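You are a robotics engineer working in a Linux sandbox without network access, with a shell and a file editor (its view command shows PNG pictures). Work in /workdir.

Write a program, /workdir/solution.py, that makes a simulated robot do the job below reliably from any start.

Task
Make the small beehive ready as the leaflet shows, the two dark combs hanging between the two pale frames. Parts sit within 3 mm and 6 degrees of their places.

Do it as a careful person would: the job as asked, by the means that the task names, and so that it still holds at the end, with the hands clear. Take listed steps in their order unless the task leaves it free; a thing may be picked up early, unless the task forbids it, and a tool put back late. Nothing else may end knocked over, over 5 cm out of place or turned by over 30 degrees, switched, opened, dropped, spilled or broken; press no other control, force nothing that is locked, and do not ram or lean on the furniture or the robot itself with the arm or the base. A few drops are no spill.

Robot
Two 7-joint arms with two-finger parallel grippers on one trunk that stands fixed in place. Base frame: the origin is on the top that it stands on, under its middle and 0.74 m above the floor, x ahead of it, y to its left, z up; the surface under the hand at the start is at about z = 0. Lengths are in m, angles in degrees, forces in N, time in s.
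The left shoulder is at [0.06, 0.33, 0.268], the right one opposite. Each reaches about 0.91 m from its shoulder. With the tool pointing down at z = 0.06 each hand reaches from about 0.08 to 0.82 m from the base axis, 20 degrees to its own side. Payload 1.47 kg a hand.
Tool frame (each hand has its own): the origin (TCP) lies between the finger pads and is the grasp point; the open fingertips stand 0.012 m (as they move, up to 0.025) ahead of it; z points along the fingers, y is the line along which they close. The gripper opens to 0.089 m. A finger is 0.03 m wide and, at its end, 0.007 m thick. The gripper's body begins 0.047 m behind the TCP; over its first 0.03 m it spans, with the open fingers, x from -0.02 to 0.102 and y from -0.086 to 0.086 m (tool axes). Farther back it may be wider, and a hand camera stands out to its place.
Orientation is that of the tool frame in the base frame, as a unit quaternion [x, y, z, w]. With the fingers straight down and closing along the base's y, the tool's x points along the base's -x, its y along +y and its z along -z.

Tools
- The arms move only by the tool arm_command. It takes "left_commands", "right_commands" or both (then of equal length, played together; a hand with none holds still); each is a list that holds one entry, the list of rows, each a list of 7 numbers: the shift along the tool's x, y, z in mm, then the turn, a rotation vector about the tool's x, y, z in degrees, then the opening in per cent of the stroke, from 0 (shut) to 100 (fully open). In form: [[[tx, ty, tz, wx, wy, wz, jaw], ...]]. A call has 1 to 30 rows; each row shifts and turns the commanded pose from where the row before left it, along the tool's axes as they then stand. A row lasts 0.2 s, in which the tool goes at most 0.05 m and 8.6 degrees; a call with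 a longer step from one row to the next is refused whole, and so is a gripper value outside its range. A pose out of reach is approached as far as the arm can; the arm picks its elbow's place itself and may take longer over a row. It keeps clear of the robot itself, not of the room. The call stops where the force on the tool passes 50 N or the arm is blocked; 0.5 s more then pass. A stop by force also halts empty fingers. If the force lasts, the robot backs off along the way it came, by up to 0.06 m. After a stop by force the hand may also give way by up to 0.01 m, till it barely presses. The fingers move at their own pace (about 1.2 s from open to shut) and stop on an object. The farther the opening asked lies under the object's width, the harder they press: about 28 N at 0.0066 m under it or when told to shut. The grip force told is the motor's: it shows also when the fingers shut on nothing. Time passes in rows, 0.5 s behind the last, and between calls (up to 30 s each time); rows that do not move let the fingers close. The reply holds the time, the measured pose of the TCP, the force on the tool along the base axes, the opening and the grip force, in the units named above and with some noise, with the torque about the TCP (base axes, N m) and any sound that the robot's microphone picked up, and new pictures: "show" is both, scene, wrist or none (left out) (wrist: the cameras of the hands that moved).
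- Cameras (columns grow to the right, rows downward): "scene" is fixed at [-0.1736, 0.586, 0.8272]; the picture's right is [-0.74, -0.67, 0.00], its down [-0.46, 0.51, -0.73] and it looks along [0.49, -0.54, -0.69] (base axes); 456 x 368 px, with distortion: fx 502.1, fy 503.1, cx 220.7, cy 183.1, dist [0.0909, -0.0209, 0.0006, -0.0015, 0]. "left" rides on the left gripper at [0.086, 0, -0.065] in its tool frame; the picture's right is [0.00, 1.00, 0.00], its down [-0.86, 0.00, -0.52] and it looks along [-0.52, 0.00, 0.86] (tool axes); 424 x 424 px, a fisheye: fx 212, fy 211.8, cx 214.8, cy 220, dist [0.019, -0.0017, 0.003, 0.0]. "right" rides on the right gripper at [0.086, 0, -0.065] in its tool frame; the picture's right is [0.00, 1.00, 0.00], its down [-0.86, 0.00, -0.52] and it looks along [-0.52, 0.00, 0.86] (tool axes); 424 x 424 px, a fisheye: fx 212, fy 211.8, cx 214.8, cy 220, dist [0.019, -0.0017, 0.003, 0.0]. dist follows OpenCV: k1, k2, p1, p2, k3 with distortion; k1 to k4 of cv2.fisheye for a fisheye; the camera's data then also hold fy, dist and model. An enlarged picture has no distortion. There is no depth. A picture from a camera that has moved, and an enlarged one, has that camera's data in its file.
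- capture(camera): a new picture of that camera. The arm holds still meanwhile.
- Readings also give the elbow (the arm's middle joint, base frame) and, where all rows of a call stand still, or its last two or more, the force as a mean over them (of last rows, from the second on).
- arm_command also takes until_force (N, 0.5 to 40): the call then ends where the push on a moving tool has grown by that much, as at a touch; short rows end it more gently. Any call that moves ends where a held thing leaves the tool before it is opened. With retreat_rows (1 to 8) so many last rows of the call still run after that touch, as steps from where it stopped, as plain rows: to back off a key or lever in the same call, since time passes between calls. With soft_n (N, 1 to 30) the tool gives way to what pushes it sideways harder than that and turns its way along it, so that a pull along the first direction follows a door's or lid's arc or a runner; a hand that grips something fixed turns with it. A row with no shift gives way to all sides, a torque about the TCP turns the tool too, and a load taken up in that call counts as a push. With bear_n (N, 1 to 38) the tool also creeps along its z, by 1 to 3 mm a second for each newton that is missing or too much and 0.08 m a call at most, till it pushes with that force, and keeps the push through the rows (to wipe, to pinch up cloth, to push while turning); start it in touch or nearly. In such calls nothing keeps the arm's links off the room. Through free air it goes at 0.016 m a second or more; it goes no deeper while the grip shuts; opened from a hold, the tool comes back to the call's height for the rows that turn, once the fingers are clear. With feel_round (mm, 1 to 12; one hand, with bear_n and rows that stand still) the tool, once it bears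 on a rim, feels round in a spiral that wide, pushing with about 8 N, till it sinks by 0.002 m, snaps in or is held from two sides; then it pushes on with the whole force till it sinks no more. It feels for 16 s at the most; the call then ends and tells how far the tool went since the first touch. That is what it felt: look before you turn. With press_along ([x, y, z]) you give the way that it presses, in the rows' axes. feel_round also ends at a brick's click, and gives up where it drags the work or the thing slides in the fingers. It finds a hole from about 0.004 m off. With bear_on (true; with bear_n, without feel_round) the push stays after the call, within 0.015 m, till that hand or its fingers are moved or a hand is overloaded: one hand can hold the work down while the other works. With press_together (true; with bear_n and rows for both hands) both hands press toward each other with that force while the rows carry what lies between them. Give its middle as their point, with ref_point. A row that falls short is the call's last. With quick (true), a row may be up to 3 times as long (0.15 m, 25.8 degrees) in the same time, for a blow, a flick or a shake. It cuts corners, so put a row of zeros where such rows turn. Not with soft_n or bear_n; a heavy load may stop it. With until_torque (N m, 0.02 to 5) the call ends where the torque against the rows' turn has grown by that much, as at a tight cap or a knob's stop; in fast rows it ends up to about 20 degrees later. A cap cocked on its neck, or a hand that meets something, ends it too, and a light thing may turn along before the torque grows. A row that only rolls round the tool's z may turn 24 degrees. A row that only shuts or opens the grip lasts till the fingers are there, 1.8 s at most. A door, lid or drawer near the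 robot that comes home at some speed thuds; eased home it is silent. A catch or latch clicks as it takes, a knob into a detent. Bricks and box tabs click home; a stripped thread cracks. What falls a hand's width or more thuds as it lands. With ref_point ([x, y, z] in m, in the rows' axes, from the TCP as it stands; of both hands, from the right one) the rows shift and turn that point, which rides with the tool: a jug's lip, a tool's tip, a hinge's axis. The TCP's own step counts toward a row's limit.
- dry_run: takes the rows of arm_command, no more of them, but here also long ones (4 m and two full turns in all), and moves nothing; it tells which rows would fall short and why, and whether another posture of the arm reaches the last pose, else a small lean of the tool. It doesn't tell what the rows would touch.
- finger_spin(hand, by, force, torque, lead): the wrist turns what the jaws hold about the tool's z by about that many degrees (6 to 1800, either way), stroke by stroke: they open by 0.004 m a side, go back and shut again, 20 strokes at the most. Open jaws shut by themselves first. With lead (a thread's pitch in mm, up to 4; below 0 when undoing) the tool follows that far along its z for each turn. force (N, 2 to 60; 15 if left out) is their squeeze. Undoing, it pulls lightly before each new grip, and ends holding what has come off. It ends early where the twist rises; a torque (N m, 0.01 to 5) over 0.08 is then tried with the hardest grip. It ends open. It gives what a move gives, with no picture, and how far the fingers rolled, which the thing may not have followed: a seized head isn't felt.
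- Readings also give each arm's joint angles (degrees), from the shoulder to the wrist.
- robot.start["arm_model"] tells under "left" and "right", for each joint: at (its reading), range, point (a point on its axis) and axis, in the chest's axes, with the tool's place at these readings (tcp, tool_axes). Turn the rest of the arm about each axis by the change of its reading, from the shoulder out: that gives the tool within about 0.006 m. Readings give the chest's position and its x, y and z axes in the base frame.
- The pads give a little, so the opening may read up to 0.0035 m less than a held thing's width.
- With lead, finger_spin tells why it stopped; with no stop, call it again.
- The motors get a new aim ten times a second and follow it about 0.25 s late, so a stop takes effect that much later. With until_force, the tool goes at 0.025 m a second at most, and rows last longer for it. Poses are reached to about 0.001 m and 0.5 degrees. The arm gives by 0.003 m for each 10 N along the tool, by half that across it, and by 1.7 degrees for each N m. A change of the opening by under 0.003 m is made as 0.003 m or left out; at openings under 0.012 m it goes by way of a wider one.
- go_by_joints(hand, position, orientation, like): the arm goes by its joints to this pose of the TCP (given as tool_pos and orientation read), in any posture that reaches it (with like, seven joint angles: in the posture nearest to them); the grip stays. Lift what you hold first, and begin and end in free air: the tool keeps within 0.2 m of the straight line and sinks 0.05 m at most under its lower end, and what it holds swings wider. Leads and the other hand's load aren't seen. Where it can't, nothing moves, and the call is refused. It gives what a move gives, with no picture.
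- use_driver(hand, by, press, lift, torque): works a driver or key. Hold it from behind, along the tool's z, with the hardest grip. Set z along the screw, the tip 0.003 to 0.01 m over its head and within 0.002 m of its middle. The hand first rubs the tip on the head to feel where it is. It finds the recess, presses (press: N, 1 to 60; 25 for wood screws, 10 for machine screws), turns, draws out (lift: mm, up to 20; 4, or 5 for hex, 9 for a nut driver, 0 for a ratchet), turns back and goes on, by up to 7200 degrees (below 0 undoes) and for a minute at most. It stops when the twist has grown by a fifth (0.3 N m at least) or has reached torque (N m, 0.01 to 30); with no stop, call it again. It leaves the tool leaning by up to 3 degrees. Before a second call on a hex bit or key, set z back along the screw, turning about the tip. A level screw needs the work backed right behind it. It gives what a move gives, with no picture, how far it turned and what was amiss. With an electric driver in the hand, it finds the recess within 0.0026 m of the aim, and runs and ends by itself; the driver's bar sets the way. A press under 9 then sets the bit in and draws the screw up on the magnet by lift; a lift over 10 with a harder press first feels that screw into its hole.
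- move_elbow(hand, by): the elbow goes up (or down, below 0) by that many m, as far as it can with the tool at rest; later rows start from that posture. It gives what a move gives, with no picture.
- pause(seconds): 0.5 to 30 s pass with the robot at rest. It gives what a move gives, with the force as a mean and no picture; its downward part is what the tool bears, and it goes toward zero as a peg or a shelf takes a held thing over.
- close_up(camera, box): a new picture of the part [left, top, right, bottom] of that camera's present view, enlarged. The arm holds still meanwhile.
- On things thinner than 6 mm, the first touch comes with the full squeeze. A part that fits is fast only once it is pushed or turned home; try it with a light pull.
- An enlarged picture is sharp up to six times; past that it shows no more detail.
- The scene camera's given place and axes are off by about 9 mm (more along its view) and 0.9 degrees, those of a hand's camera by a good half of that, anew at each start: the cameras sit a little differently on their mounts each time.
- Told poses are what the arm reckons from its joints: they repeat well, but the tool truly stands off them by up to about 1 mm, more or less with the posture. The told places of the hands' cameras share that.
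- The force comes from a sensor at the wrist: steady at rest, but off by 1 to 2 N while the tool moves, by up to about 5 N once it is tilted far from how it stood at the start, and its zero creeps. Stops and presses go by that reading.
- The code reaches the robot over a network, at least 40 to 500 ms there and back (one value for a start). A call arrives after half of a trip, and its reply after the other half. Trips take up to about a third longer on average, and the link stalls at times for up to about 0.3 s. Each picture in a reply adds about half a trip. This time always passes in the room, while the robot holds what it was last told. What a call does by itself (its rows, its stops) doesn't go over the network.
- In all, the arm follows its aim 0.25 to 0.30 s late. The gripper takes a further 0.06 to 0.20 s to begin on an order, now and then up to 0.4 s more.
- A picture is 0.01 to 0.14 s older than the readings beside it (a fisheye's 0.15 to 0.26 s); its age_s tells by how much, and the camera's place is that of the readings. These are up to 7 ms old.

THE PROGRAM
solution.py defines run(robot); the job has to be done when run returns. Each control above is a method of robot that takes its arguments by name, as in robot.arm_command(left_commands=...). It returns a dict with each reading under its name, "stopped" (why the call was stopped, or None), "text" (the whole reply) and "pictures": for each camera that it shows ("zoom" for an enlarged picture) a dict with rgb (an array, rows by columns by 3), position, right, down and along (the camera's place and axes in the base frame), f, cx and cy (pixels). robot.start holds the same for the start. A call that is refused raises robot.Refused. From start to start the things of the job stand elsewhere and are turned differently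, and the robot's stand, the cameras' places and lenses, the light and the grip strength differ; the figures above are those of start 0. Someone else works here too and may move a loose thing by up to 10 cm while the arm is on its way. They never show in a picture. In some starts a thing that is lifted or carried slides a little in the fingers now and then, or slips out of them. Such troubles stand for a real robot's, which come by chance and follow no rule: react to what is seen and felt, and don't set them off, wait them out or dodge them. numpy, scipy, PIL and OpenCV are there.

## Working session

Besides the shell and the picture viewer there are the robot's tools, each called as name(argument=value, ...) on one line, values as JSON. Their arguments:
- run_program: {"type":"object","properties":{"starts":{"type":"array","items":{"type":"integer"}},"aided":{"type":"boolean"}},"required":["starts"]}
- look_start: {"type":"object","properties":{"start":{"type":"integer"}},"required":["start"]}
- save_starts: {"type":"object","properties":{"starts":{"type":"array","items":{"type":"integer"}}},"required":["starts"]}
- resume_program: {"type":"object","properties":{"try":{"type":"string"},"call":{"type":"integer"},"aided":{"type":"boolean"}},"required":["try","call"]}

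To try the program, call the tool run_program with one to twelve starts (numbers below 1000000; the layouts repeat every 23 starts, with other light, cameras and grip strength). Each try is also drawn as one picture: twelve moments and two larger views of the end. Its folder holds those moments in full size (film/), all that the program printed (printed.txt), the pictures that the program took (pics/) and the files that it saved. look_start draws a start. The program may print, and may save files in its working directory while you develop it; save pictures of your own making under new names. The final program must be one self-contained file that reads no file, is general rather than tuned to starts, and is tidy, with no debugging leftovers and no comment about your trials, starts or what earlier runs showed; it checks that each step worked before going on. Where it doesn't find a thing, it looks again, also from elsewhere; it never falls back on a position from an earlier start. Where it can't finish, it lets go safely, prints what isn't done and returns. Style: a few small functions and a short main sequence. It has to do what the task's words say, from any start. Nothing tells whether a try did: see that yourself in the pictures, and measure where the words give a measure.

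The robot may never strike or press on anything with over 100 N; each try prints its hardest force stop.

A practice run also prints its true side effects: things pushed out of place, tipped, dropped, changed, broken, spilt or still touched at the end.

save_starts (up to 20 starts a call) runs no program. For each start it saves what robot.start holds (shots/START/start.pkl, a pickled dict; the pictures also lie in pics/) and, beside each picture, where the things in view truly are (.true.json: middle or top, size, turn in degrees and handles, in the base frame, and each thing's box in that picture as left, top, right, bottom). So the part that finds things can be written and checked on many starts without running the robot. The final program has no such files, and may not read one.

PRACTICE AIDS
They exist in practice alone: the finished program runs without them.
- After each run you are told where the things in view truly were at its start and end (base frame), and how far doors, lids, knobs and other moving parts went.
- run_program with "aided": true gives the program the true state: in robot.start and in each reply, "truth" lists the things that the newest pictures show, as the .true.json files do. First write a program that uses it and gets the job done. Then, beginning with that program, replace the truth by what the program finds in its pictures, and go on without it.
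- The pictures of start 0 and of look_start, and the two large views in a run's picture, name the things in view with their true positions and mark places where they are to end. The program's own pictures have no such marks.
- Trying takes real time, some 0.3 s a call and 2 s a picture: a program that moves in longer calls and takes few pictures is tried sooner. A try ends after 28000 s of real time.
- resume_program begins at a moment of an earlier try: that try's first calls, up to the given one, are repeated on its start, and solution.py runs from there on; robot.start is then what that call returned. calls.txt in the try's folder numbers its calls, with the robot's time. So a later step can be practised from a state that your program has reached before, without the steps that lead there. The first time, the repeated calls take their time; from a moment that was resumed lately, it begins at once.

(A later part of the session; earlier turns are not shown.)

run_program(starts=[46,47,48,50,51,54,55,57], aided=true)

```text
start 46: the program ran to its end; ended at 201 s after 121 calls; force stops 0; side effects: none; picture: runs/028_start46/film.png
truly, at the start (base frame, m): hive box middle [0.341, -0.004, 0.06], turned -13.0 degrees; foundation frame middle [0.259, 0.253, 0.062], turned -96.0 degrees; comb frame middle [0.268, 0.332, 0.062], turned -96.0 degrees; comb frame middle [0.255, 0.213, 0.062], turned -96.0 degrees; foundation frame middle [0.263, 0.293, 0.062], turned -96.0 degrees; queen excluder middle [0.273, 0.38, 0.061], turned -96.0 degrees; entrance slide middle [0.29, 0.474, 0.005], turned -15.0 degrees; feeder trough middle [0.617, 0.343, 0.049], turned 99.0 degrees; cork float middle [0.119, 0.028, 0.045], turned -89.0 degrees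; cork float middle [0.479, 0.329, 0.045], turned -179.0 degrees; crown board middle [0.269, -0.279, 0.012], turned -87.0 degrees; queen cage middle [0.177, -0.502, 0.027], turned -133.0 degrees; feed bung middle [0.381, -0.572, 0.01], turned 16.0 degrees; hive roof middle [0.508, -0.269, 0.029], turned 176.0 degrees; frame holder middle [0.265, 0.313, 0.051], turned -96.0 degrees; leaflet middle [0.637, 0.069, 0.133], turned -81.0 degrees
truly, at the end (base frame, m): hive box middle [0.341, -0.004, 0.06], turned -13.0 degrees; foundation frame middle [0.259, 0.253, 0.062], turned -96.0 degrees; comb frame middle [0.268, 0.332, 0.062], turned -96.0 degrees; comb frame middle [0.255, 0.213, 0.062], turned -96.0 degrees; foundation frame middle [0.263, 0.293, 0.062], turned -96.0 degrees; queen excluder middle [0.273, 0.38, 0.061], turned -96.0 degrees; feeder trough middle [0.617, 0.343, 0.049], turned 99.0 degrees; cork float middle [0.119, 0.028, 0.045], turned -89.0 degrees; cork float middle [0.479, 0.329, 0.045], turned -179.0 degrees; crown board middle [0.317, -0.141, 0.075], turned -103.0 degrees; queen cage middle [0.177, -0.502, 0.027], turned -133.0 degrees; feed bung middle [0.381, -0.572, 0.01], turned 16.0 degrees; hive roof middle [0.508, -0.269, 0.029], turned 176.0 degrees; cage holder middle [0.282, -0.445, 0.025], turned -90.0 degrees; leaflet middle [0.637, 0.069, 0.133], turned -81.0 degrees
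crown board ([0.317, -0.141, 0.075], 34)
ENDED ValueError('matmul: Input operand 1 does not have enough dimensions (has 0, gufunc core with signature (n?,k),(k,m?)->(n?,m?) requires 1)') ['  File "solution.py", line 1473, in _drop', '    goals = [shift(z=part.fall) @ part.base.T @ p for p in part.places]', '             ~~~~~~~~~~~~~~~~~~~^~~~~~~~~~~~~']

start 47: the program ran to its end; ended at 753 s after 530 calls; force stops 0; side effects: none; picture: runs/028_start47/film.png
truly, at the start (base frame, m): hive box middle [0.225, 0.133, 0.06], turned -180.0 degrees; foundation frame middle [0.279, 0.318, 0.062], turned -67.0 degrees; comb frame middle [0.247, 0.392, 0.062], turned -67.0 degrees; comb frame middle [0.294, 0.282, 0.062], turned -67.0 degrees; foundation frame middle [0.263, 0.355, 0.062], turned -67.0 degrees; queen excluder middle [0.228, 0.436, 0.061], turned -67.0 degrees; entrance slide middle [0.221, 0.644, 0.005], turned 157.0 degrees; feeder trough middle [0.458, 0.398, 0.049], turned 156.0 degrees; cork float middle [0.424, 0.564, 0.045], turned 80.0 degrees; cork float middle [0.466, 0.243, 0.045], turned 46.0 degrees; crown board middle [0.219, -0.115, 0.012], turned -7.0 degrees; queen cage middle [0.164, -0.283, 0.027], turned -125.0 degrees; feed bung middle [0.344, -0.356, 0.01], turned -38.0 degrees; hive roof middle [0.49, -0.089, 0.029], turned -88.0 degrees; frame holder middle [0.255, 0.373, 0.051], turned -67.0 degrees; leaflet middle [0.653, 0.35, 0.133], turned -85.0 degrees
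truly, at the end (base frame, m): hive box middle [0.225, 0.133, 0.06], turned -180.0 degrees; foundation frame middle [0.255, 0.118, 0.021], turned -93.0 degrees; comb frame middle [0.247, 0.392, 0.062], turned -67.0 degrees; comb frame middle [0.295, 0.281, 0.062], turned -66.0 degrees; foundation frame middle [0.263, 0.355, 0.062], turned -67.0 degrees; queen excluder middle [0.229, 0.436, 0.061], turned -69.0 degrees; entrance slide middle [0.19, 0.255, 0.009], turned 154.0 degrees; feeder trough middle [0.442, 0.436, 0.049], turned 164.0 degrees; cork float middle [0.424, 0.564, 0.045], turned 80.0 degrees; cork float middle [0.466, 0.242, 0.045], turned 46.0 degrees; crown board middle [0.219, -0.115, 0.012], turned -7.0 degrees; queen cage middle [0.165, -0.287, 0.027], turned -130.0 degrees; feed bung middle [0.275, -0.382, 0.01], turned -93.0 degrees; hive roof middle [0.49, -0.089, 0.029], turned -88.0 degrees; frame holder middle [0.255, 0.373, 0.051], turned -67.0 degrees; cherry jar middle [0.265, -0.94, 0.041], turned -10.0 degrees
queen cage ([0.165, -0.287, 0.027], 0)
feed bung ([0.275, -0.382, 0.01], 180)
entrance slide ([0.19, 0.255, 0.009], 90)
float ([0.466, 0.242, 0.045], 0)
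feeder trough ([0.442, 0.436, 0.049], 0)
queen excluder ([0.229, 0.436, 0.061], 0)
comb ([0.247, 0.392, 0.062], 0)
pale frame ([0.255, 0.118, 0.021], 89)

start 48: the program ran to its end; ended at 223 s after 122 calls; force stops 0; side effects: none; picture: runs/028_start48/film.png
truly, at the start (base frame, m): hive box middle [0.322, -0.231, 0.06], turned 165.0 degrees; foundation frame middle [0.216, 0.007, 0.062], turned -93.0 degrees; comb frame middle [0.22, 0.087, 0.062], turned -93.0 degrees; comb frame middle [0.214, -0.033, 0.062], turned -93.0 degrees; foundation frame middle [0.218, 0.047, 0.062], turned -93.0 degrees; queen excluder middle [0.222, 0.135, 0.061], turned -93.0 degrees; entrance slide middle [0.441, 0.139, 0.005], turned 64.0 degrees; feeder trough middle [0.421, 0.021, 0.049], turned -159.0 degrees; cork float middle [0.524, 0.146, 0.045], turned -60.0 degrees; cork float middle [0.3, 0.274, 0.045], turned 153.0 degrees; crown board middle [0.12, -0.53, 0.012], turned -19.0 degrees; queen cage middle [0.291, -0.841, 0.027], turned -139.0 degrees; feed bung middle [0.08, -0.672, 0.01], turned -72.0 degrees; hive roof middle [0.432, -0.654, 0.029], turned -112.0 degrees; leaflet middle [0.596, -0.22, 0.133], turned -94.0 degrees; cage holder middle [0.232, -0.695, 0.025], turned -90.0 degrees
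truly, at the end (base frame, m): hive box middle [0.322, -0.231, 0.06], turned 165.0 degrees; foundation frame middle [0.216, 0.007, 0.062], turned -93.0 degrees; comb frame middle [0.22, 0.087, 0.062], turned -93.0 degrees; comb frame middle [0.214, -0.033, 0.062], turned -93.0 degrees; foundation frame middle [0.218, 0.047, 0.062], turned -93.0 degrees; queen excluder middle [0.222, 0.135, 0.061], turned -93.0 degrees; entrance slide middle [0.441, 0.139, 0.005], turned 64.0 degrees; feeder trough middle [0.421, 0.021, 0.049], turned -159.0 degrees; cork float middle [0.524, 0.146, 0.045], turned -60.0 degrees; cork float middle [0.3, 0.274, 0.045], turned 153.0 degrees; crown board middle [0.245, -0.444, 0.01], turned -22.0 degrees; queen cage middle [0.291, -0.841, 0.027], turned -139.0 degrees; feed bung middle [0.08, -0.672, 0.01], turned -72.0 degrees; hive roof middle [0.432, -0.654, 0.029], turned -112.0 degrees; cage holder middle [0.232, -0.695, 0.025], turned -90.0 degrees
crown board ([0.245, -0.444, 0.01], 173)
ENDED ValueError('matmul: Input operand 1 does not have enough dimensions (has 0, gufunc core with signature (n?,k),(k,m?)->(n?,m?) requires 1)') ['  File "solution.py", line 1473, in _drop', '    goals = [shift(z=part.fall) @ part.base.T @ p for p in part.places]', '             ~~~~~~~~~~~~~~~~~~~^~~~~~~~~~~~~']

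start 50: the program ran to its end; ended at 221 s after 137 calls; force stops 0; side effects: none; picture: runs/028_start50/film.png
truly, at the start (base frame, m): hive box middle [0.276, 0.152, 0.06], turned -94.0 degrees; foundation frame middle [0.234, 0.372, 0.062], turned -102.0 degrees; comb frame middle [0.251, 0.451, 0.062], turned -102.0 degrees; comb frame middle [0.226, 0.333, 0.062], turned -102.0 degrees; foundation frame middle [0.243, 0.411, 0.062], turned -102.0 degrees; queen excluder middle [0.26, 0.498, 0.061], turned -102.0 degrees; entrance slide middle [0.368, 0.374, 0.005], turned -62.0 degrees; feeder trough middle [0.327, 0.651, 0.049], turned -79.0 degrees; cork float middle [0.455, 0.128, 0.045], turned 20.0 degrees; cork float middle [0.511, 0.504, 0.045], turned 10.0 degrees; crown board middle [0.146, -0.117, 0.012], turned -82.0 degrees; queen cage middle [0.435, -0.328, 0.027], turned -106.0 degrees; feed bung middle [0.31, -0.421, 0.01], turned 58.0 degrees; hive roof middle [0.396, -0.155, 0.029], turned -87.0 degrees; leaflet middle [0.641, 0.219, 0.133], turned -83.0 degrees; frame holder middle [0.247, 0.431, 0.051], turned -102.0 degrees
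truly, at the end (base frame, m): hive box middle [0.276, 0.152, 0.06], turned -94.0 degrees; foundation frame middle [0.234, 0.372, 0.062], turned -102.0 degrees; comb frame middle [0.251, 0.451, 0.062], turned -102.0 degrees; comb frame middle [0.226, 0.333, 0.062], turned -102.0 degrees; foundation frame middle [0.243, 0.411, 0.062], turned -102.0 degrees; queen excluder middle [0.26, 0.498, 0.061], turned -102.0 degrees; entrance slide middle [0.368, 0.374, 0.005], turned -62.0 degrees; feeder trough middle [0.327, 0.651, 0.049], turned -79.0 degrees; cork float middle [0.455, 0.128, 0.045], turned 20.0 degrees; cork float middle [0.511, 0.504, 0.045], turned 10.0 degrees; crown board middle [0.24, 0.077, 0.132], turned -82.0 degrees; queen cage middle [0.435, -0.328, 0.027], turned -106.0 degrees; feed bung middle [0.31, -0.421, 0.01], turned 58.0 degrees; hive roof middle [0.395, -0.155, 0.029], turned -88.0 degrees; cherry jar middle [0.215, -0.99, 0.041], turned -10.0 degrees; boiler thermometer middle [0.34, -1.03, 0.102], turned -90.0 degrees
roof it slipped out of the fingers
crown board ([0.24, 0.077, 0.132], 0)
ENDED ValueError('matmul: Input operand 1 does not have enough dimensions (has 0, gufunc core with signature (n?,k),(k,m?)->(n?,m?) requires 1)') ['  File "solution.py", line 1473, in _drop', '    goals = [shift(z=part.fall) @ part.base.T @ p for p in part.places]', '             ~~~~~~~~~~~~~~~~~~~^~~~~~~~~~~~~']

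start 51: the program ran to its end; ended at 889 s after 501 calls; force stops 0; side effects: none; picture: runs/028_start51/film.png
truly, at the start (base frame, m): hive box middle [0.349, -0.192, 0.06], turned 91.0 degrees; foundation frame middle [0.294, 0.038, 0.062], turned -86.0 degrees; comb frame middle [0.288, 0.118, 0.062], turned -86.0 degrees; comb frame middle [0.297, -0.001, 0.062], turned -86.0 degrees; foundation frame middle [0.291, 0.078, 0.062], turned -86.0 degrees; queen excluder middle [0.284, 0.166, 0.061], turned -86.0 degrees; entrance slide middle [0.489, 0.157, 0.005], turned -71.0 degrees; feeder trough middle [0.415, 0.001, 0.049], turned -9.0 degrees; cork float middle [0.104, -0.042, 0.045], turned 49.0 degrees; cork float middle [0.382, 0.313, 0.045], turned -97.0 degrees; crown board middle [0.273, -0.48, 0.012], turned -88.0 degrees; queen cage middle [0.32, -0.682, 0.035], turned 169.0 degrees; feed bung middle [0.151, -0.472, 0.01], turned 8.0 degrees; hive roof middle [0.448, -0.58, 0.029], turned -88.0 degrees; leaflet middle [0.615, -0.161, 0.133], turned -78.0 degrees; frame holder middle [0.289, 0.098, 0.051], turned -86.0 degrees
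truly, at the end (base frame, m): hive box middle [0.349, -0.192, 0.06], turned 90.0 degrees; foundation frame middle [0.294, 0.038, 0.062], turned -86.0 degrees; comb frame middle [0.288, 0.118, 0.062], turned -86.0 degrees; comb frame middle [0.297, -0.001, 0.062], turned -86.0 degrees; foundation frame middle [0.292, 0.074, 0.062], turned -83.0 degrees; queen excluder middle [0.298, 0.047, 0.109], turned -88.0 degrees; entrance slide middle [0.526, 0.153, 0.005], turned -87.0 degrees; feeder trough middle [0.405, 0.002, 0.05], turned -3.0 degrees; cork float middle [0.104, -0.039, 0.045], turned 49.0 degrees; cork float middle [0.382, 0.313, 0.045], turned -97.0 degrees; crown board middle [0.273, -0.48, 0.012], turned -88.0 degrees; queen cage middle [0.326, -0.78, 0.01], turned -137.0 degrees; feed bung middle [0.182, -0.215, 0.01], turned -31.0 degrees; hive roof middle [0.422, -0.535, 0.029], turned -93.0 degrees; frame holder middle [0.289, 0.098, 0.051], turned -86.0 degrees; cage holder middle [0.268, -0.673, 0.025], turned -82.0 degrees
roof ([0.422, -0.535, 0.029], 0)
queen cage ([0.326, -0.78, 0.01], 82)
feed bung ([0.182, -0.215, 0.01], 180)
entrance slide ([0.526, 0.153, 0.005], 71)
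float ([0.104, -0.039, 0.045], 0)
feeder trough ([0.405, 0.002, 0.05], 90)
queen excluder ([0.296, 0.052, 0.109], 90)
comb the fingers met something
pale frame it is not where it was

start 54: the program ran to its end; ended at 800 s after 543 calls; force stops 0; side effects: none; picture: runs/028_start54/film.png
truly, at the start (base frame, m): hive box middle [0.278, -0.024, 0.06], turned 4.0 degrees; foundation frame middle [0.29, 0.199, 0.062], turned -103.0 degrees; comb frame middle [0.308, 0.277, 0.062], turned -103.0 degrees; comb frame middle [0.282, 0.16, 0.062], turned -103.0 degrees; foundation frame middle [0.299, 0.238, 0.062], turned -103.0 degrees; queen excluder middle [0.319, 0.323, 0.061], turned -103.0 degrees; entrance slide middle [0.329, 0.485, 0.005], turned -140.0 degrees; feeder trough middle [0.224, 0.48, 0.049], turned -54.0 degrees; cork float middle [0.473, -0.006, 0.045], turned -124.0 degrees; cork float middle [0.465, 0.204, 0.045], turned -60.0 degrees; crown board middle [0.287, -0.286, 0.012], turned -89.0 degrees; feed bung middle [0.117, -0.216, 0.01], turned -89.0 degrees; hive roof middle [0.468, -0.302, 0.029], turned -90.0 degrees; leaflet middle [0.643, 0.099, 0.133], turned -89.0 degrees; frame holder middle [0.304, 0.257, 0.051], turned -103.0 degrees
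truly, at the end (base frame, m): hive box middle [0.278, -0.024, 0.06], turned 4.0 degrees; foundation frame middle [0.29, 0.199, 0.062], turned -103.0 degrees; comb frame middle [0.308, 0.277, 0.062], turned -103.0 degrees; comb frame middle [0.281, 0.158, 0.062], turned -106.0 degrees; foundation frame middle [0.3, 0.238, 0.062], turned -103.0 degrees; queen excluder middle [0.319, 0.327, 0.061], turned -103.0 degrees; entrance slide middle [0.385, 0.423, 0.009], turned 76.0 degrees; feeder trough middle [0.216, 0.474, 0.049], turned -53.0 degrees; cork float middle [0.506, -0.012, 0.013], turned -59.0 degrees; cork float middle [0.465, 0.204, 0.045], turned -60.0 degrees; crown board middle [0.287, -0.286, 0.012], turned -89.0 degrees; queen cage middle [0.074, -0.469, 0.01], turned 2.0 degrees; feed bung middle [0.241, -0.236, 0.017], turned 96.0 degrees; hive roof middle [0.468, -0.302, 0.029], turned -90.0 degrees; frame holder middle [0.304, 0.257, 0.051], turned -103.0 degrees; leaflet middle [0.643, 0.099, 0.133], turned -89.0 degrees
queen cage ([0.074, -0.469, 0.01], 82)
feed bung ([0.241, -0.236, 0.017], 180)
entrance slide ([0.385, 0.423, 0.009], 90)
float ([0.506, -0.012, 0.013], 100)
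feeder trough ([0.216, 0.474, 0.049], 0)
queen excluder ([0.319, 0.327, 0.061], 5)
comb ([0.281, 0.158, 0.062], 0)
pale frame ([0.3, 0.238, 0.062], 0)

start 55: the program ran to its end; ended at 1055 s after 574 calls; force stops 0; side effects: none; picture: runs/028_start55/film.png
truly, at the start (base frame, m): hive box middle [0.262, -0.207, 0.06], turned 90.0 degrees; foundation frame middle [0.146, 0.012, 0.062], turned -97.0 degrees; comb frame middle [0.156, 0.091, 0.062], turned -97.0 degrees; comb frame middle [0.142, -0.028, 0.062], turned -97.0 degrees; foundation frame middle [0.151, 0.052, 0.062], turned -97.0 degrees; queen excluder middle [0.161, 0.139, 0.061], turned -97.0 degrees; entrance slide middle [0.51, 0.05, 0.005], turned 37.0 degrees; feeder trough middle [0.396, 0.025, 0.049], turned 21.0 degrees; cork float middle [0.473, -0.156, 0.045], turned -108.0 degrees; cork float middle [0.268, 0.267, 0.045], turned 87.0 degrees; crown board middle [0.194, -0.466, 0.012], turned -91.0 degrees; queen cage middle [0.124, -0.615, 0.027], turned -68.0 degrees; feed bung middle [0.411, -0.696, 0.01], turned 55.0 degrees; hive roof middle [0.498, -0.488, 0.029], turned -89.0 degrees; leaflet middle [0.674, -0.074, 0.133], turned -100.0 degrees; cage holder middle [0.282, -0.645, 0.025], turned -90.0 degrees
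truly, at the end (base frame, m): hive box middle [0.262, -0.207, 0.06], turned 90.0 degrees; foundation frame middle [0.146, 0.011, 0.062], turned -96.0 degrees; comb frame middle [0.156, 0.095, 0.062], turned -97.0 degrees; comb frame middle [0.142, -0.028, 0.062], turned -97.0 degrees; foundation frame middle [0.151, 0.052, 0.062], turned -97.0 degrees; queen excluder middle [0.374, -0.05, 0.018], turned 57.0 degrees; entrance slide middle [0.351, -0.08, 0.009], turned -61.0 degrees; feeder trough middle [0.462, 0.098, 0.024], turned -154.0 degrees; cork float middle [0.473, -0.155, 0.045], turned -106.0 degrees; cork float middle [0.268, 0.267, 0.045], turned 87.0 degrees; crown board middle [0.193, -0.465, 0.012], turned -91.0 degrees; queen cage middle [0.163, -0.586, 0.014], turned 110.0 degrees; feed bung middle [0.339, -0.513, 0.01], turned 43.0 degrees; hive roof middle [0.498, -0.488, 0.029], turned -89.0 degrees; frame holder middle [0.153, 0.072, 0.051], turned -97.0 degrees
crown board it slipped out of the fingers
queen cage ([0.163, -0.586, 0.014], 72)
feed bung ([0.339, -0.513, 0.01], 0)
entrance slide ([0.35, -0.079, 0.009], 90)
float ([0.473, -0.155, 0.045], 0)
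feeder trough ([0.462, 0.098, 0.024], 90)
queen excluder ([0.374, -0.05, 0.018], 90)
comb ([0.156, 0.095, 0.062], 0)
pale frame ([0.146, 0.011, 0.062], 0)

start 57: the program ran to its end; ended at 872 s after 604 calls; force stops 0; side effects: hive roof was dropped, not set down; hive feeder was dropped, not set down; hive excluder was dropped, not set down; picture: runs/028_start57/film.png
truly, at the start (base frame, m): hive box middle [0.328, 0.115, 0.06], turned -13.0 degrees; foundation frame middle [0.268, 0.317, 0.062], turned -77.0 degrees; comb frame middle [0.25, 0.395, 0.062], turned -77.0 degrees; comb frame middle [0.276, 0.278, 0.062], turned -77.0 degrees; foundation frame middle [0.259, 0.356, 0.062], turned -77.0 degrees; queen excluder middle [0.24, 0.442, 0.061], turned -77.0 degrees; entrance slide middle [0.371, 0.559, 0.005], turned -12.0 degrees; feeder trough middle [0.41, 0.471, 0.049], turned 93.0 degrees; cork float middle [0.463, 0.355, 0.045], turned -109.0 degrees; cork float middle [0.471, 0.285, 0.045], turned 59.0 degrees; crown board middle [0.281, -0.172, 0.012], turned -90.0 degrees; queen cage middle [0.359, -0.406, 0.027], turned 88.0 degrees; feed bung middle [0.126, -0.064, 0.01], turned 168.0 degrees; hive roof middle [0.518, -0.157, 0.029], turned -168.0 degrees; leaflet middle [0.651, 0.187, 0.133], turned -88.0 degrees
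truly, at the end (base frame, m): hive box middle [0.328, 0.115, 0.06], turned -13.0 degrees; foundation frame middle [0.268, 0.317, 0.062], turned -77.0 degrees; comb frame middle [0.25, 0.395, 0.062], turned -78.0 degrees; comb frame middle [0.276, 0.278, 0.062], turned -77.0 degrees; foundation frame middle [0.105, 0.182, 0.009], turned 98.0 degrees; queen excluder middle [0.238, 0.441, 0.061], turned -77.0 degrees; entrance slide middle [0.378, 0.605, 0.005], turned -13.0 degrees; feeder trough middle [0.353, 0.242, 0.049], turned 103.0 degrees; cork float middle [0.463, 0.355, 0.045], turned -109.0 degrees; cork float middle [0.498, 0.338, 0.013], turned -120.0 degrees; crown board middle [0.279, -0.172, 0.012], turned -89.0 degrees; queen cage middle [0.342, -0.413, 0.01], turned 111.0 degrees; feed bung middle [0.131, -0.074, 0.01], turned 164.0 degrees; hive roof middle [0.448, -0.067, 0.032], turned -169.0 degrees; frame holder middle [0.255, 0.376, 0.051], turned -77.0 degrees; cherry jar middle [0.265, -1.04, 0.041], turned -10.0 degrees
roof ([0.448, -0.067, 0.032], 2)
queen cage ([0.342, -0.413, 0.01], 82)
feed bung ([0.131, -0.074, 0.01], 0)
entrance slide ([0.378, 0.605, 0.005], 71)
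float ([0.498, 0.338, 0.013], 100)
feeder trough ([0.353, 0.242, 0.049], 0)
queen excluder ([0.238, 0.441, 0.061], 0)
comb ([0.25, 0.395, 0.062], 0)
pale frame ([0.105, 0.182, 0.009], 89)
```

```bash
cd /workdir; ls; wc -l src/*; ls dev; cat dev/build.py
```

```text
dev
old
pics
runs
shots
solution.py
src
start0
  161 src/a_geometry.py
   91 src/b_models.py
  329 src/c_vision.py
  170 src/d_arm.py
  209 src/e_plan.py
  407 src/f_job.py
 1367 total
acc.py
att.py
ba.py
bench.py
build.py
calib0.py
calib1.py
calib2.py
calib3.py
cmp.py
col.py
core.py
data.py
debug_tail.py
dims.py
drop_tail.py
dump.py
ed.py
ev.py
layouts.py
lg
lib0.py
lib1.py
logs.py
m_grip.py
m_hive.py
m_left.py
m_right.py
mont.py
p1.py
rep.py
sl.py
summ.py
sv.py
t1.py
t2.py
t_all.py
t_cal.py
t_crown.py
t_det.py
t_held.py
t_ik.py
t_ik2.py
t_ik3.py
t_l20.py
t_off.py
t_plan.py
t_rel.py
t_sl2.py
t_sl3.py
t_slide.py
t_slip.py
t_top.py
tune.py
tune2.py
vis.py
import glob,sys
s=''.join(open(f).read()+('\n' if i<9 else '') for i,f in enumerate(sorted(glob.glob('/workdir/src/[a-y]_*.py')))).rstrip('\n')+'\n'
if 'final' not in sys.argv:
    s+=open('/workdir/dev/debug_tail.py').read()+'ONLY = %r\nSKIP = %r\n'%([a for a in sys.argv[1:] if a!='skip'],'skip' in sys.argv)
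open('/workdir/solution.py','w').write(s); compile(s,'solution.py','exec'); print(len(s.split('\n')),'lines')
```

```bash
cd /workdir/src; cat a_geometry.py b_models.py
```

```text
"""Assemble the small beehive in the order of its leaflet.

Every thing is a small solid model. It is found by its colours in the hand cameras' pictures
and then fitted to their edges. Lengths are in mm, angles in degrees, poses are 4 x 4 matrices.
"""
from contextlib import suppress
from functools import cached_property, lru_cache
from itertools import cycle, permutations, product

import cv2
import numpy as np
from scipy.optimize import least_squares
from scipy.spatial.transform import Rotation

inv = np.linalg.inv
norm = np.linalg.norm


# ---------------------------------------------------------------- geometry

def pose(position=(0, 0, 0), axes=np.eye(3)):
    T = np.tile(np.eye(4), (*np.shape(position)[:-1], 1, 1))
    T[..., :3, :3], T[..., :3, 3] = axes, position
    return T


def shift(x=0, y=0, z=0):
    return pose((x, y, z))


def twist(step):
    """The pose of a shift and a rotation vector."""
    return pose(step[..., :3], Rotation.from_rotvec(step[..., 3:], degrees=True).as_matrix())


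def turn(axis, angle):
    return twist(angle * np.eye(6)[3 + "xyz".index(axis)])


def between(A, B):
    """The shift and the rotation vector that lead from A to B, in A's axes."""
    T = inv(A) @ B
    return np.r_[T[:3, 3], Rotation.from_matrix(T[:3, :3]).as_rotvec(degrees=True)]


def wrap(angle, period):
    return (angle + period / 2) % period - period / 2


def apply(T, points):
    return np.asarray(points) @ T[:3, :3].T + T[:3, 3]


def box(x, y, z, colour=None, edges="tbs", T=np.eye(4)):
    """A block between limits (one number means plus and minus). Of its top, bottom and side
    edges those named show in pictures; colour is that of its top."""
    (x0, x1), (y0, y1) = (sorted(v) if np.ndim(v) else (-v, v) for v in (x, y))
    return np.array([[x0, y0], [x1, y0], [x1, y1], [x0, y1]], float), z, colour, edges, T


def disc(radius, z, colour=None, edges="tbs", x=0, y=0):
    angles = np.linspace(0, 2 * np.pi, 20, endpoint=False)
    return np.c_[np.cos(angles), np.sin(angles)] * radius + (x, y), z, colour, edges, np.eye(4)


class Shape:
    """A set of upright prisms: their planes, and points along their edges. It looks the same
    when turned by period, lies in one of the poses rests, and shows patches from above."""

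    def __init__(self, *solids, density=2, period=360, rests=(np.eye(4),), patches=None):
        self.solids, self.period, self.rests, self.patches = solids, period, rests, {}
        for outline, (_, top), colour, _, _ in patches or solids:
            if colour:
                self.patches.setdefault((colour, top), []).append(outline)
        planes, samples = [], []
        up = np.array([0, 0, 1.0])
        for outline, (z0, z1), _, edges, T in solids:
            R = T[:3, :3]
            low, high = (np.c_[outline, np.full(len(outline), z)] for z in (z0, z1))
            sides = np.roll(low, -1, 0) - low
            normals = np.cross(sides, up) / norm(sides, axis=1)[:, None]
            planes.append(np.r_[np.c_[normals, -(normals * low).sum(1)],
                                [[*up, -z1], [*-up, z0]]] @ inv(T))
            for i, normal in enumerate(normals):
                for kind, first, way, other in (("t", high[i], sides[i], up),
                                                ("b", low[i], sides[i], -up),
                                                ("s", low[i], high[i] - low[i], normals[i - 1])):
                    count = max(1, round(density * np.sqrt(norm(way))))
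                    samples += [[*apply(T, first + way * (k + 0.5) / count), *R @ way / norm(way),
                                 *R @ normal, *R @ other, kind in edges] for k in range(count)]
        self.first = np.cumsum([0] + [len(p) for p in planes[:-1]])
        self.planes = np.concatenate(planes)
        self.points, self.ways, self.left, self.right, shown = np.split(np.array(samples),
                                                                        [3, 6, 9, 12], axis=1)
        self.shown = shown[:, 0] > 0
        self.low, self.high = self.points.min(0), self.points.max(0)
        self.middle = (self.low + self.high) / 2
        self.radius = norm(self.high - self.middle)

    def heights(self, points):
        return points @ self.planes[:, :3].T + self.planes[:, 3]

    def distance(self, points):
        """About how far each point lies outside."""
        return np.maximum.reduceat(self.heights(points), self.first, axis=1).min(1)

    def hides(self, eye, points):
        """Which points the shape hides from the eye."""
        here, there = self.heights(points) + 0.2, self.heights(eye) + 0.2
        part = here / (here - there + 1e-9)
        enter = np.maximum.reduceat(np.where(here > there, part, 0), self.first, axis=1)
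        leave = np.minimum.reduceat(np.where(here <= there, part, 1), self.first, axis=1)
        return (np.maximum(enter, 0) < leave).any(1)

    def facing(self, eye):
        """The edge points that face the eye; of round sides only the outline."""
        left, right = (((eye - self.points) * n).sum(1) > 0 for n in (self.left, self.right))
        sharp = (self.left * self.right).sum(1) < 0.5
        return np.flatnonzero(self.shown & np.where(sharp, left | right, left != right))


class Thing:
    """A shape at a pose. It moves with its carrier, if it has one."""

    def __init__(self, name, shape, local=None, carrier=None):
        self.name, self.shape, self.local, self.carrier = name, shape, local, carrier

    @property
    def T(self):
        return self.carrier.T @ self.local if self.carrier else self.local

    @T.setter
    def T(self, T):
        self.local = inv(self.carrier.T) @ T if self.carrier else T

    @property
    def known(self):
        return self.local is not None and getattr(self.carrier, "known", True)

    def rest_on(self, carrier):
        T, self.carrier = self.T, carrier
        self.T = T

    @property
    def middle(self):
        return apply(self.T, self.shape.middle)

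    @property
    def points(self):
        return apply(self.T, self.shape.points)

    def hides(self, eye, points):
        back = inv(self.T)
        return self.shape.hides(apply(back, eye), apply(back, points))

    def distance(self, points):
        return self.shape.distance(apply(inv(self.T), points))

    def distance_to_box(self, points):
        local = apply(inv(self.T), points)
        return np.maximum(local - self.shape.high, self.shape.low - local).max(1)

# ---------------------------------------------------------------- the things

SIDES = (1, -1)
ROUND = 18      # the period of round things
FRAME_PLACES = (23, -13, -49, -85)
HOLDER_PLACES = (100, 60, 20, -20)

HIVE = Shape(
    *[solid for s in SIDES for solid in (
        box(123, (s * 62.2, s * 68), (12.5, 120), "green"),
        box((s * 117.3, s * 123), 62.2, (12.5, 120), "green"),
        box((s * 107.2, s * 117.3), 58.1, (12, 112)),
        box(117.3, (s * 58.1, s * 62.2), (12, 112)),
        box(107.2, (s * 52.2, s * 58.1), (12, 100.5)),
        *[box(x, (s * 52.3, s * 57.7), (100.5, 106.8))
          for x in ((33.3, 107), (-2.7, 12.5), (-38.7, -23.5), (-74.7, -59.5), (-107, -95.5))],
        *[box(x, (s * 46.5, s * 52.2), (12, 99.5)) for x in ((39.9, 44.7), (51.3, 56.1))],
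        box((-40 + s * 26.3, -40 + s * 32), (-76.5, -68), (11.5, 49.5)),
        box((-40 + s * 19.1, -40 + s * 26.3), (-76.5, -73.7), (11.5, 49.5)))],
    box(123, 68, (0, 12.5), edges="s"),
    box((-80, 0), (-97, -68), (0, 11.5)), density=1.5)

HOLDER = Shape(
    box(120, 63.7, (0, 12)),
    *[solid for s in SIDES for solid in (
        box((-44, 120), (s * 50.5, s * 62), (86, 96)),
        *[box((x - 5, x + 5), (s * 50.5, s * 62), (12, 86), edges="") for x in (-39, 115)],
        *[box((x - 3, x + 3), (s * 50.5, s * 63), (96, 101), edges="") for x in (-40, 0, 40, 80)],
        *[box((x + s * 3.6, x + s * 8.3), 19.7, (12, 34)) for x in (-104.8, -67.5)])], density=1.5)
COMB, FOUNDATION = (Shape(box(8.9, 56.6, (78.7, 88), colour), box(7.8, 48, (0, 78.7)), period=180)
                    for colour in ("comb", "pale"))
EXCLUDER = Shape(box(2.4, 43.3, (0, 98.3), "metal", "t"),
                 *[box(2.4, (s * 43.8, s * 51), (0, 98.3)) for s in SIDES], period=180)
TROUGH = Shape(
    *[solid for s in SIDES for solid in (
        box((s * 20.7, s * 23.4), 50, (0, 69.7)),
        box(20.7, (s * 47.3, s * 50), (0, 69.7), edges="t"))],
    box(20.4, 2.4, (2, 96.6)), box(23.4, 50, (0, 2.3), edges="b"),
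    period=180, patches=[box(19, (s * 5, s * 45), (0, 66), "shade") for s in SIDES])
FLOAT = Shape(box(18.9, 18.9, (0, 10.3), "cork"), disc(6, (10.3, 89.5)), disc(5, (89.5, 90.5), "cork", "t"),
              period=90)
ON_KNOB = shift(z=5) @ turn("x", 71) @ shift(0, 9, -30)
ON_LEDGE = shift(z=17) @ turn("x", 88) @ shift(z=-30)
SLIDE = Shape(box(24.95, (-3.45, 0), (0, 59.9)), box(6.8, (-17.7, -3.45), (38.6, 58.8)),
              *[box((x - 1.25, x + 1.25), (-3.46, -3.45), (5.2, 23.6)) for x in np.arange(-2.5, 3) * 5.65],
              rests=(ON_KNOB, ON_LEDGE), patches=[box(25, 28, (0, 13), "yellow")])
CROWN = Shape(box(116, 61, (0, 6.65), "pale"), box((9.2, 24.4), 39.6, (6.65, 22.2)),
              disc(14.3, (6.65, 6.66), edges="t", x=81.6), disc(7.9, (6.65, 6.66), edges="t", x=-31.2))
BUNG = Shape(disc(12.1, (0, 6.4)), disc(18.2, (6.4, 18.5)), disc(16.2, (18.5, 20.5), "cork", "t"),
             density=1, period=ROUND)
CAGE = Shape(disc(6.8, (0, 39.7)), disc(12.1, (39.7, 51.9)), disc(10.1, (51.9, 54), "yellow", "t"),
             density=1, period=ROUND)
ROOF = Shape(box(134.4, 79, (35, 38.3), "metal"), box(133, 78, (0, 35)), box(58.4, 9.5, (38.3, 56.3), "red"),
             period=180)
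CAGE_STAND = Shape(box(18, 52, (0, 8), "pale cork"), disc(12, (8, 50), y=-35))
LEAFLET = Shape(
    box(210, (0, 3), (0, 297), T=shift(y=-96) @ turn("x", -27)),
    box(210, (3, 40), (22, 297), edges="", T=shift(y=-96) @ turn("x", -27)),
    box(210, (0, 96), (0, 150), edges=""), density=1.5,
    patches=[box(210, (-96, -90), (0, 6), "paper"),
             *[box((s * 202, s * 210), (z / 2 - 116, z / 2 - 76), (0, z), "paper") for s in SIDES for z in (45, 120)]])
STAND = Shape(*[disc(radius, z, x=60, y=330 * s) for s in SIDES for radius, z in ((64, (0, 180)), (75, (180, 340)))],
              disc(52, (0, 70)), box((-120, 64), 34, (0, 105)), box((-80, 20), 20, (105, 350)), density=0.7)
RESTING_ARM = Shape(disc(110, (150, 640), x=24), density=0.5)     # the room that the other arm keeps from it


def stocked_holder(places, with_excluder):
    """The holder with frames at these places."""
    return Shape(*HOLDER.solids, *[box((-70, -65), 51, (12, 110))] * with_excluder,
                 *[box((x - 9.5, x + 9.5), 57, (96, 106), "comb pale") for x in places],
                 *[box((x - 4, x + 4), 48, (18, 96), edges="") for x in places], density=1.5)


def fingertip(gap):
    """How far the fingertips stand ahead of the tool's origin."""
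    return np.sqrt(55 ** 2 - (gap / 2 - 9) ** 2) - 30


@lru_cache(maxsize=None)
def fingers_shape(gap):
    tip, half = fingertip(gap), gap / 2
    return Shape(*[solid for s in SIDES for solid in (
        box(15, (s * half, s * (half + 7)), (tip - 40, tip)),
        box(8, (s * half, s * (half + 14)), (tip - 42, tip - 9)),
        box(15, (s * half, s * (half + 30)), (-47, tip - 42)),
        box(15, (s * half, s * (half + 52)), (-75, tip - 58)))], box((-20, 30), 50, (-100, -47)), density=1)


WRIST = Shape(box(37, 50, (-150, -100)), box((-56, -30), 17, (-122, -80)), disc(46, (-300, -150)),
              box((30, 115), 15, (-125, -90)), box((76, 115), 15, (-100, -62)), density=0.8)
```

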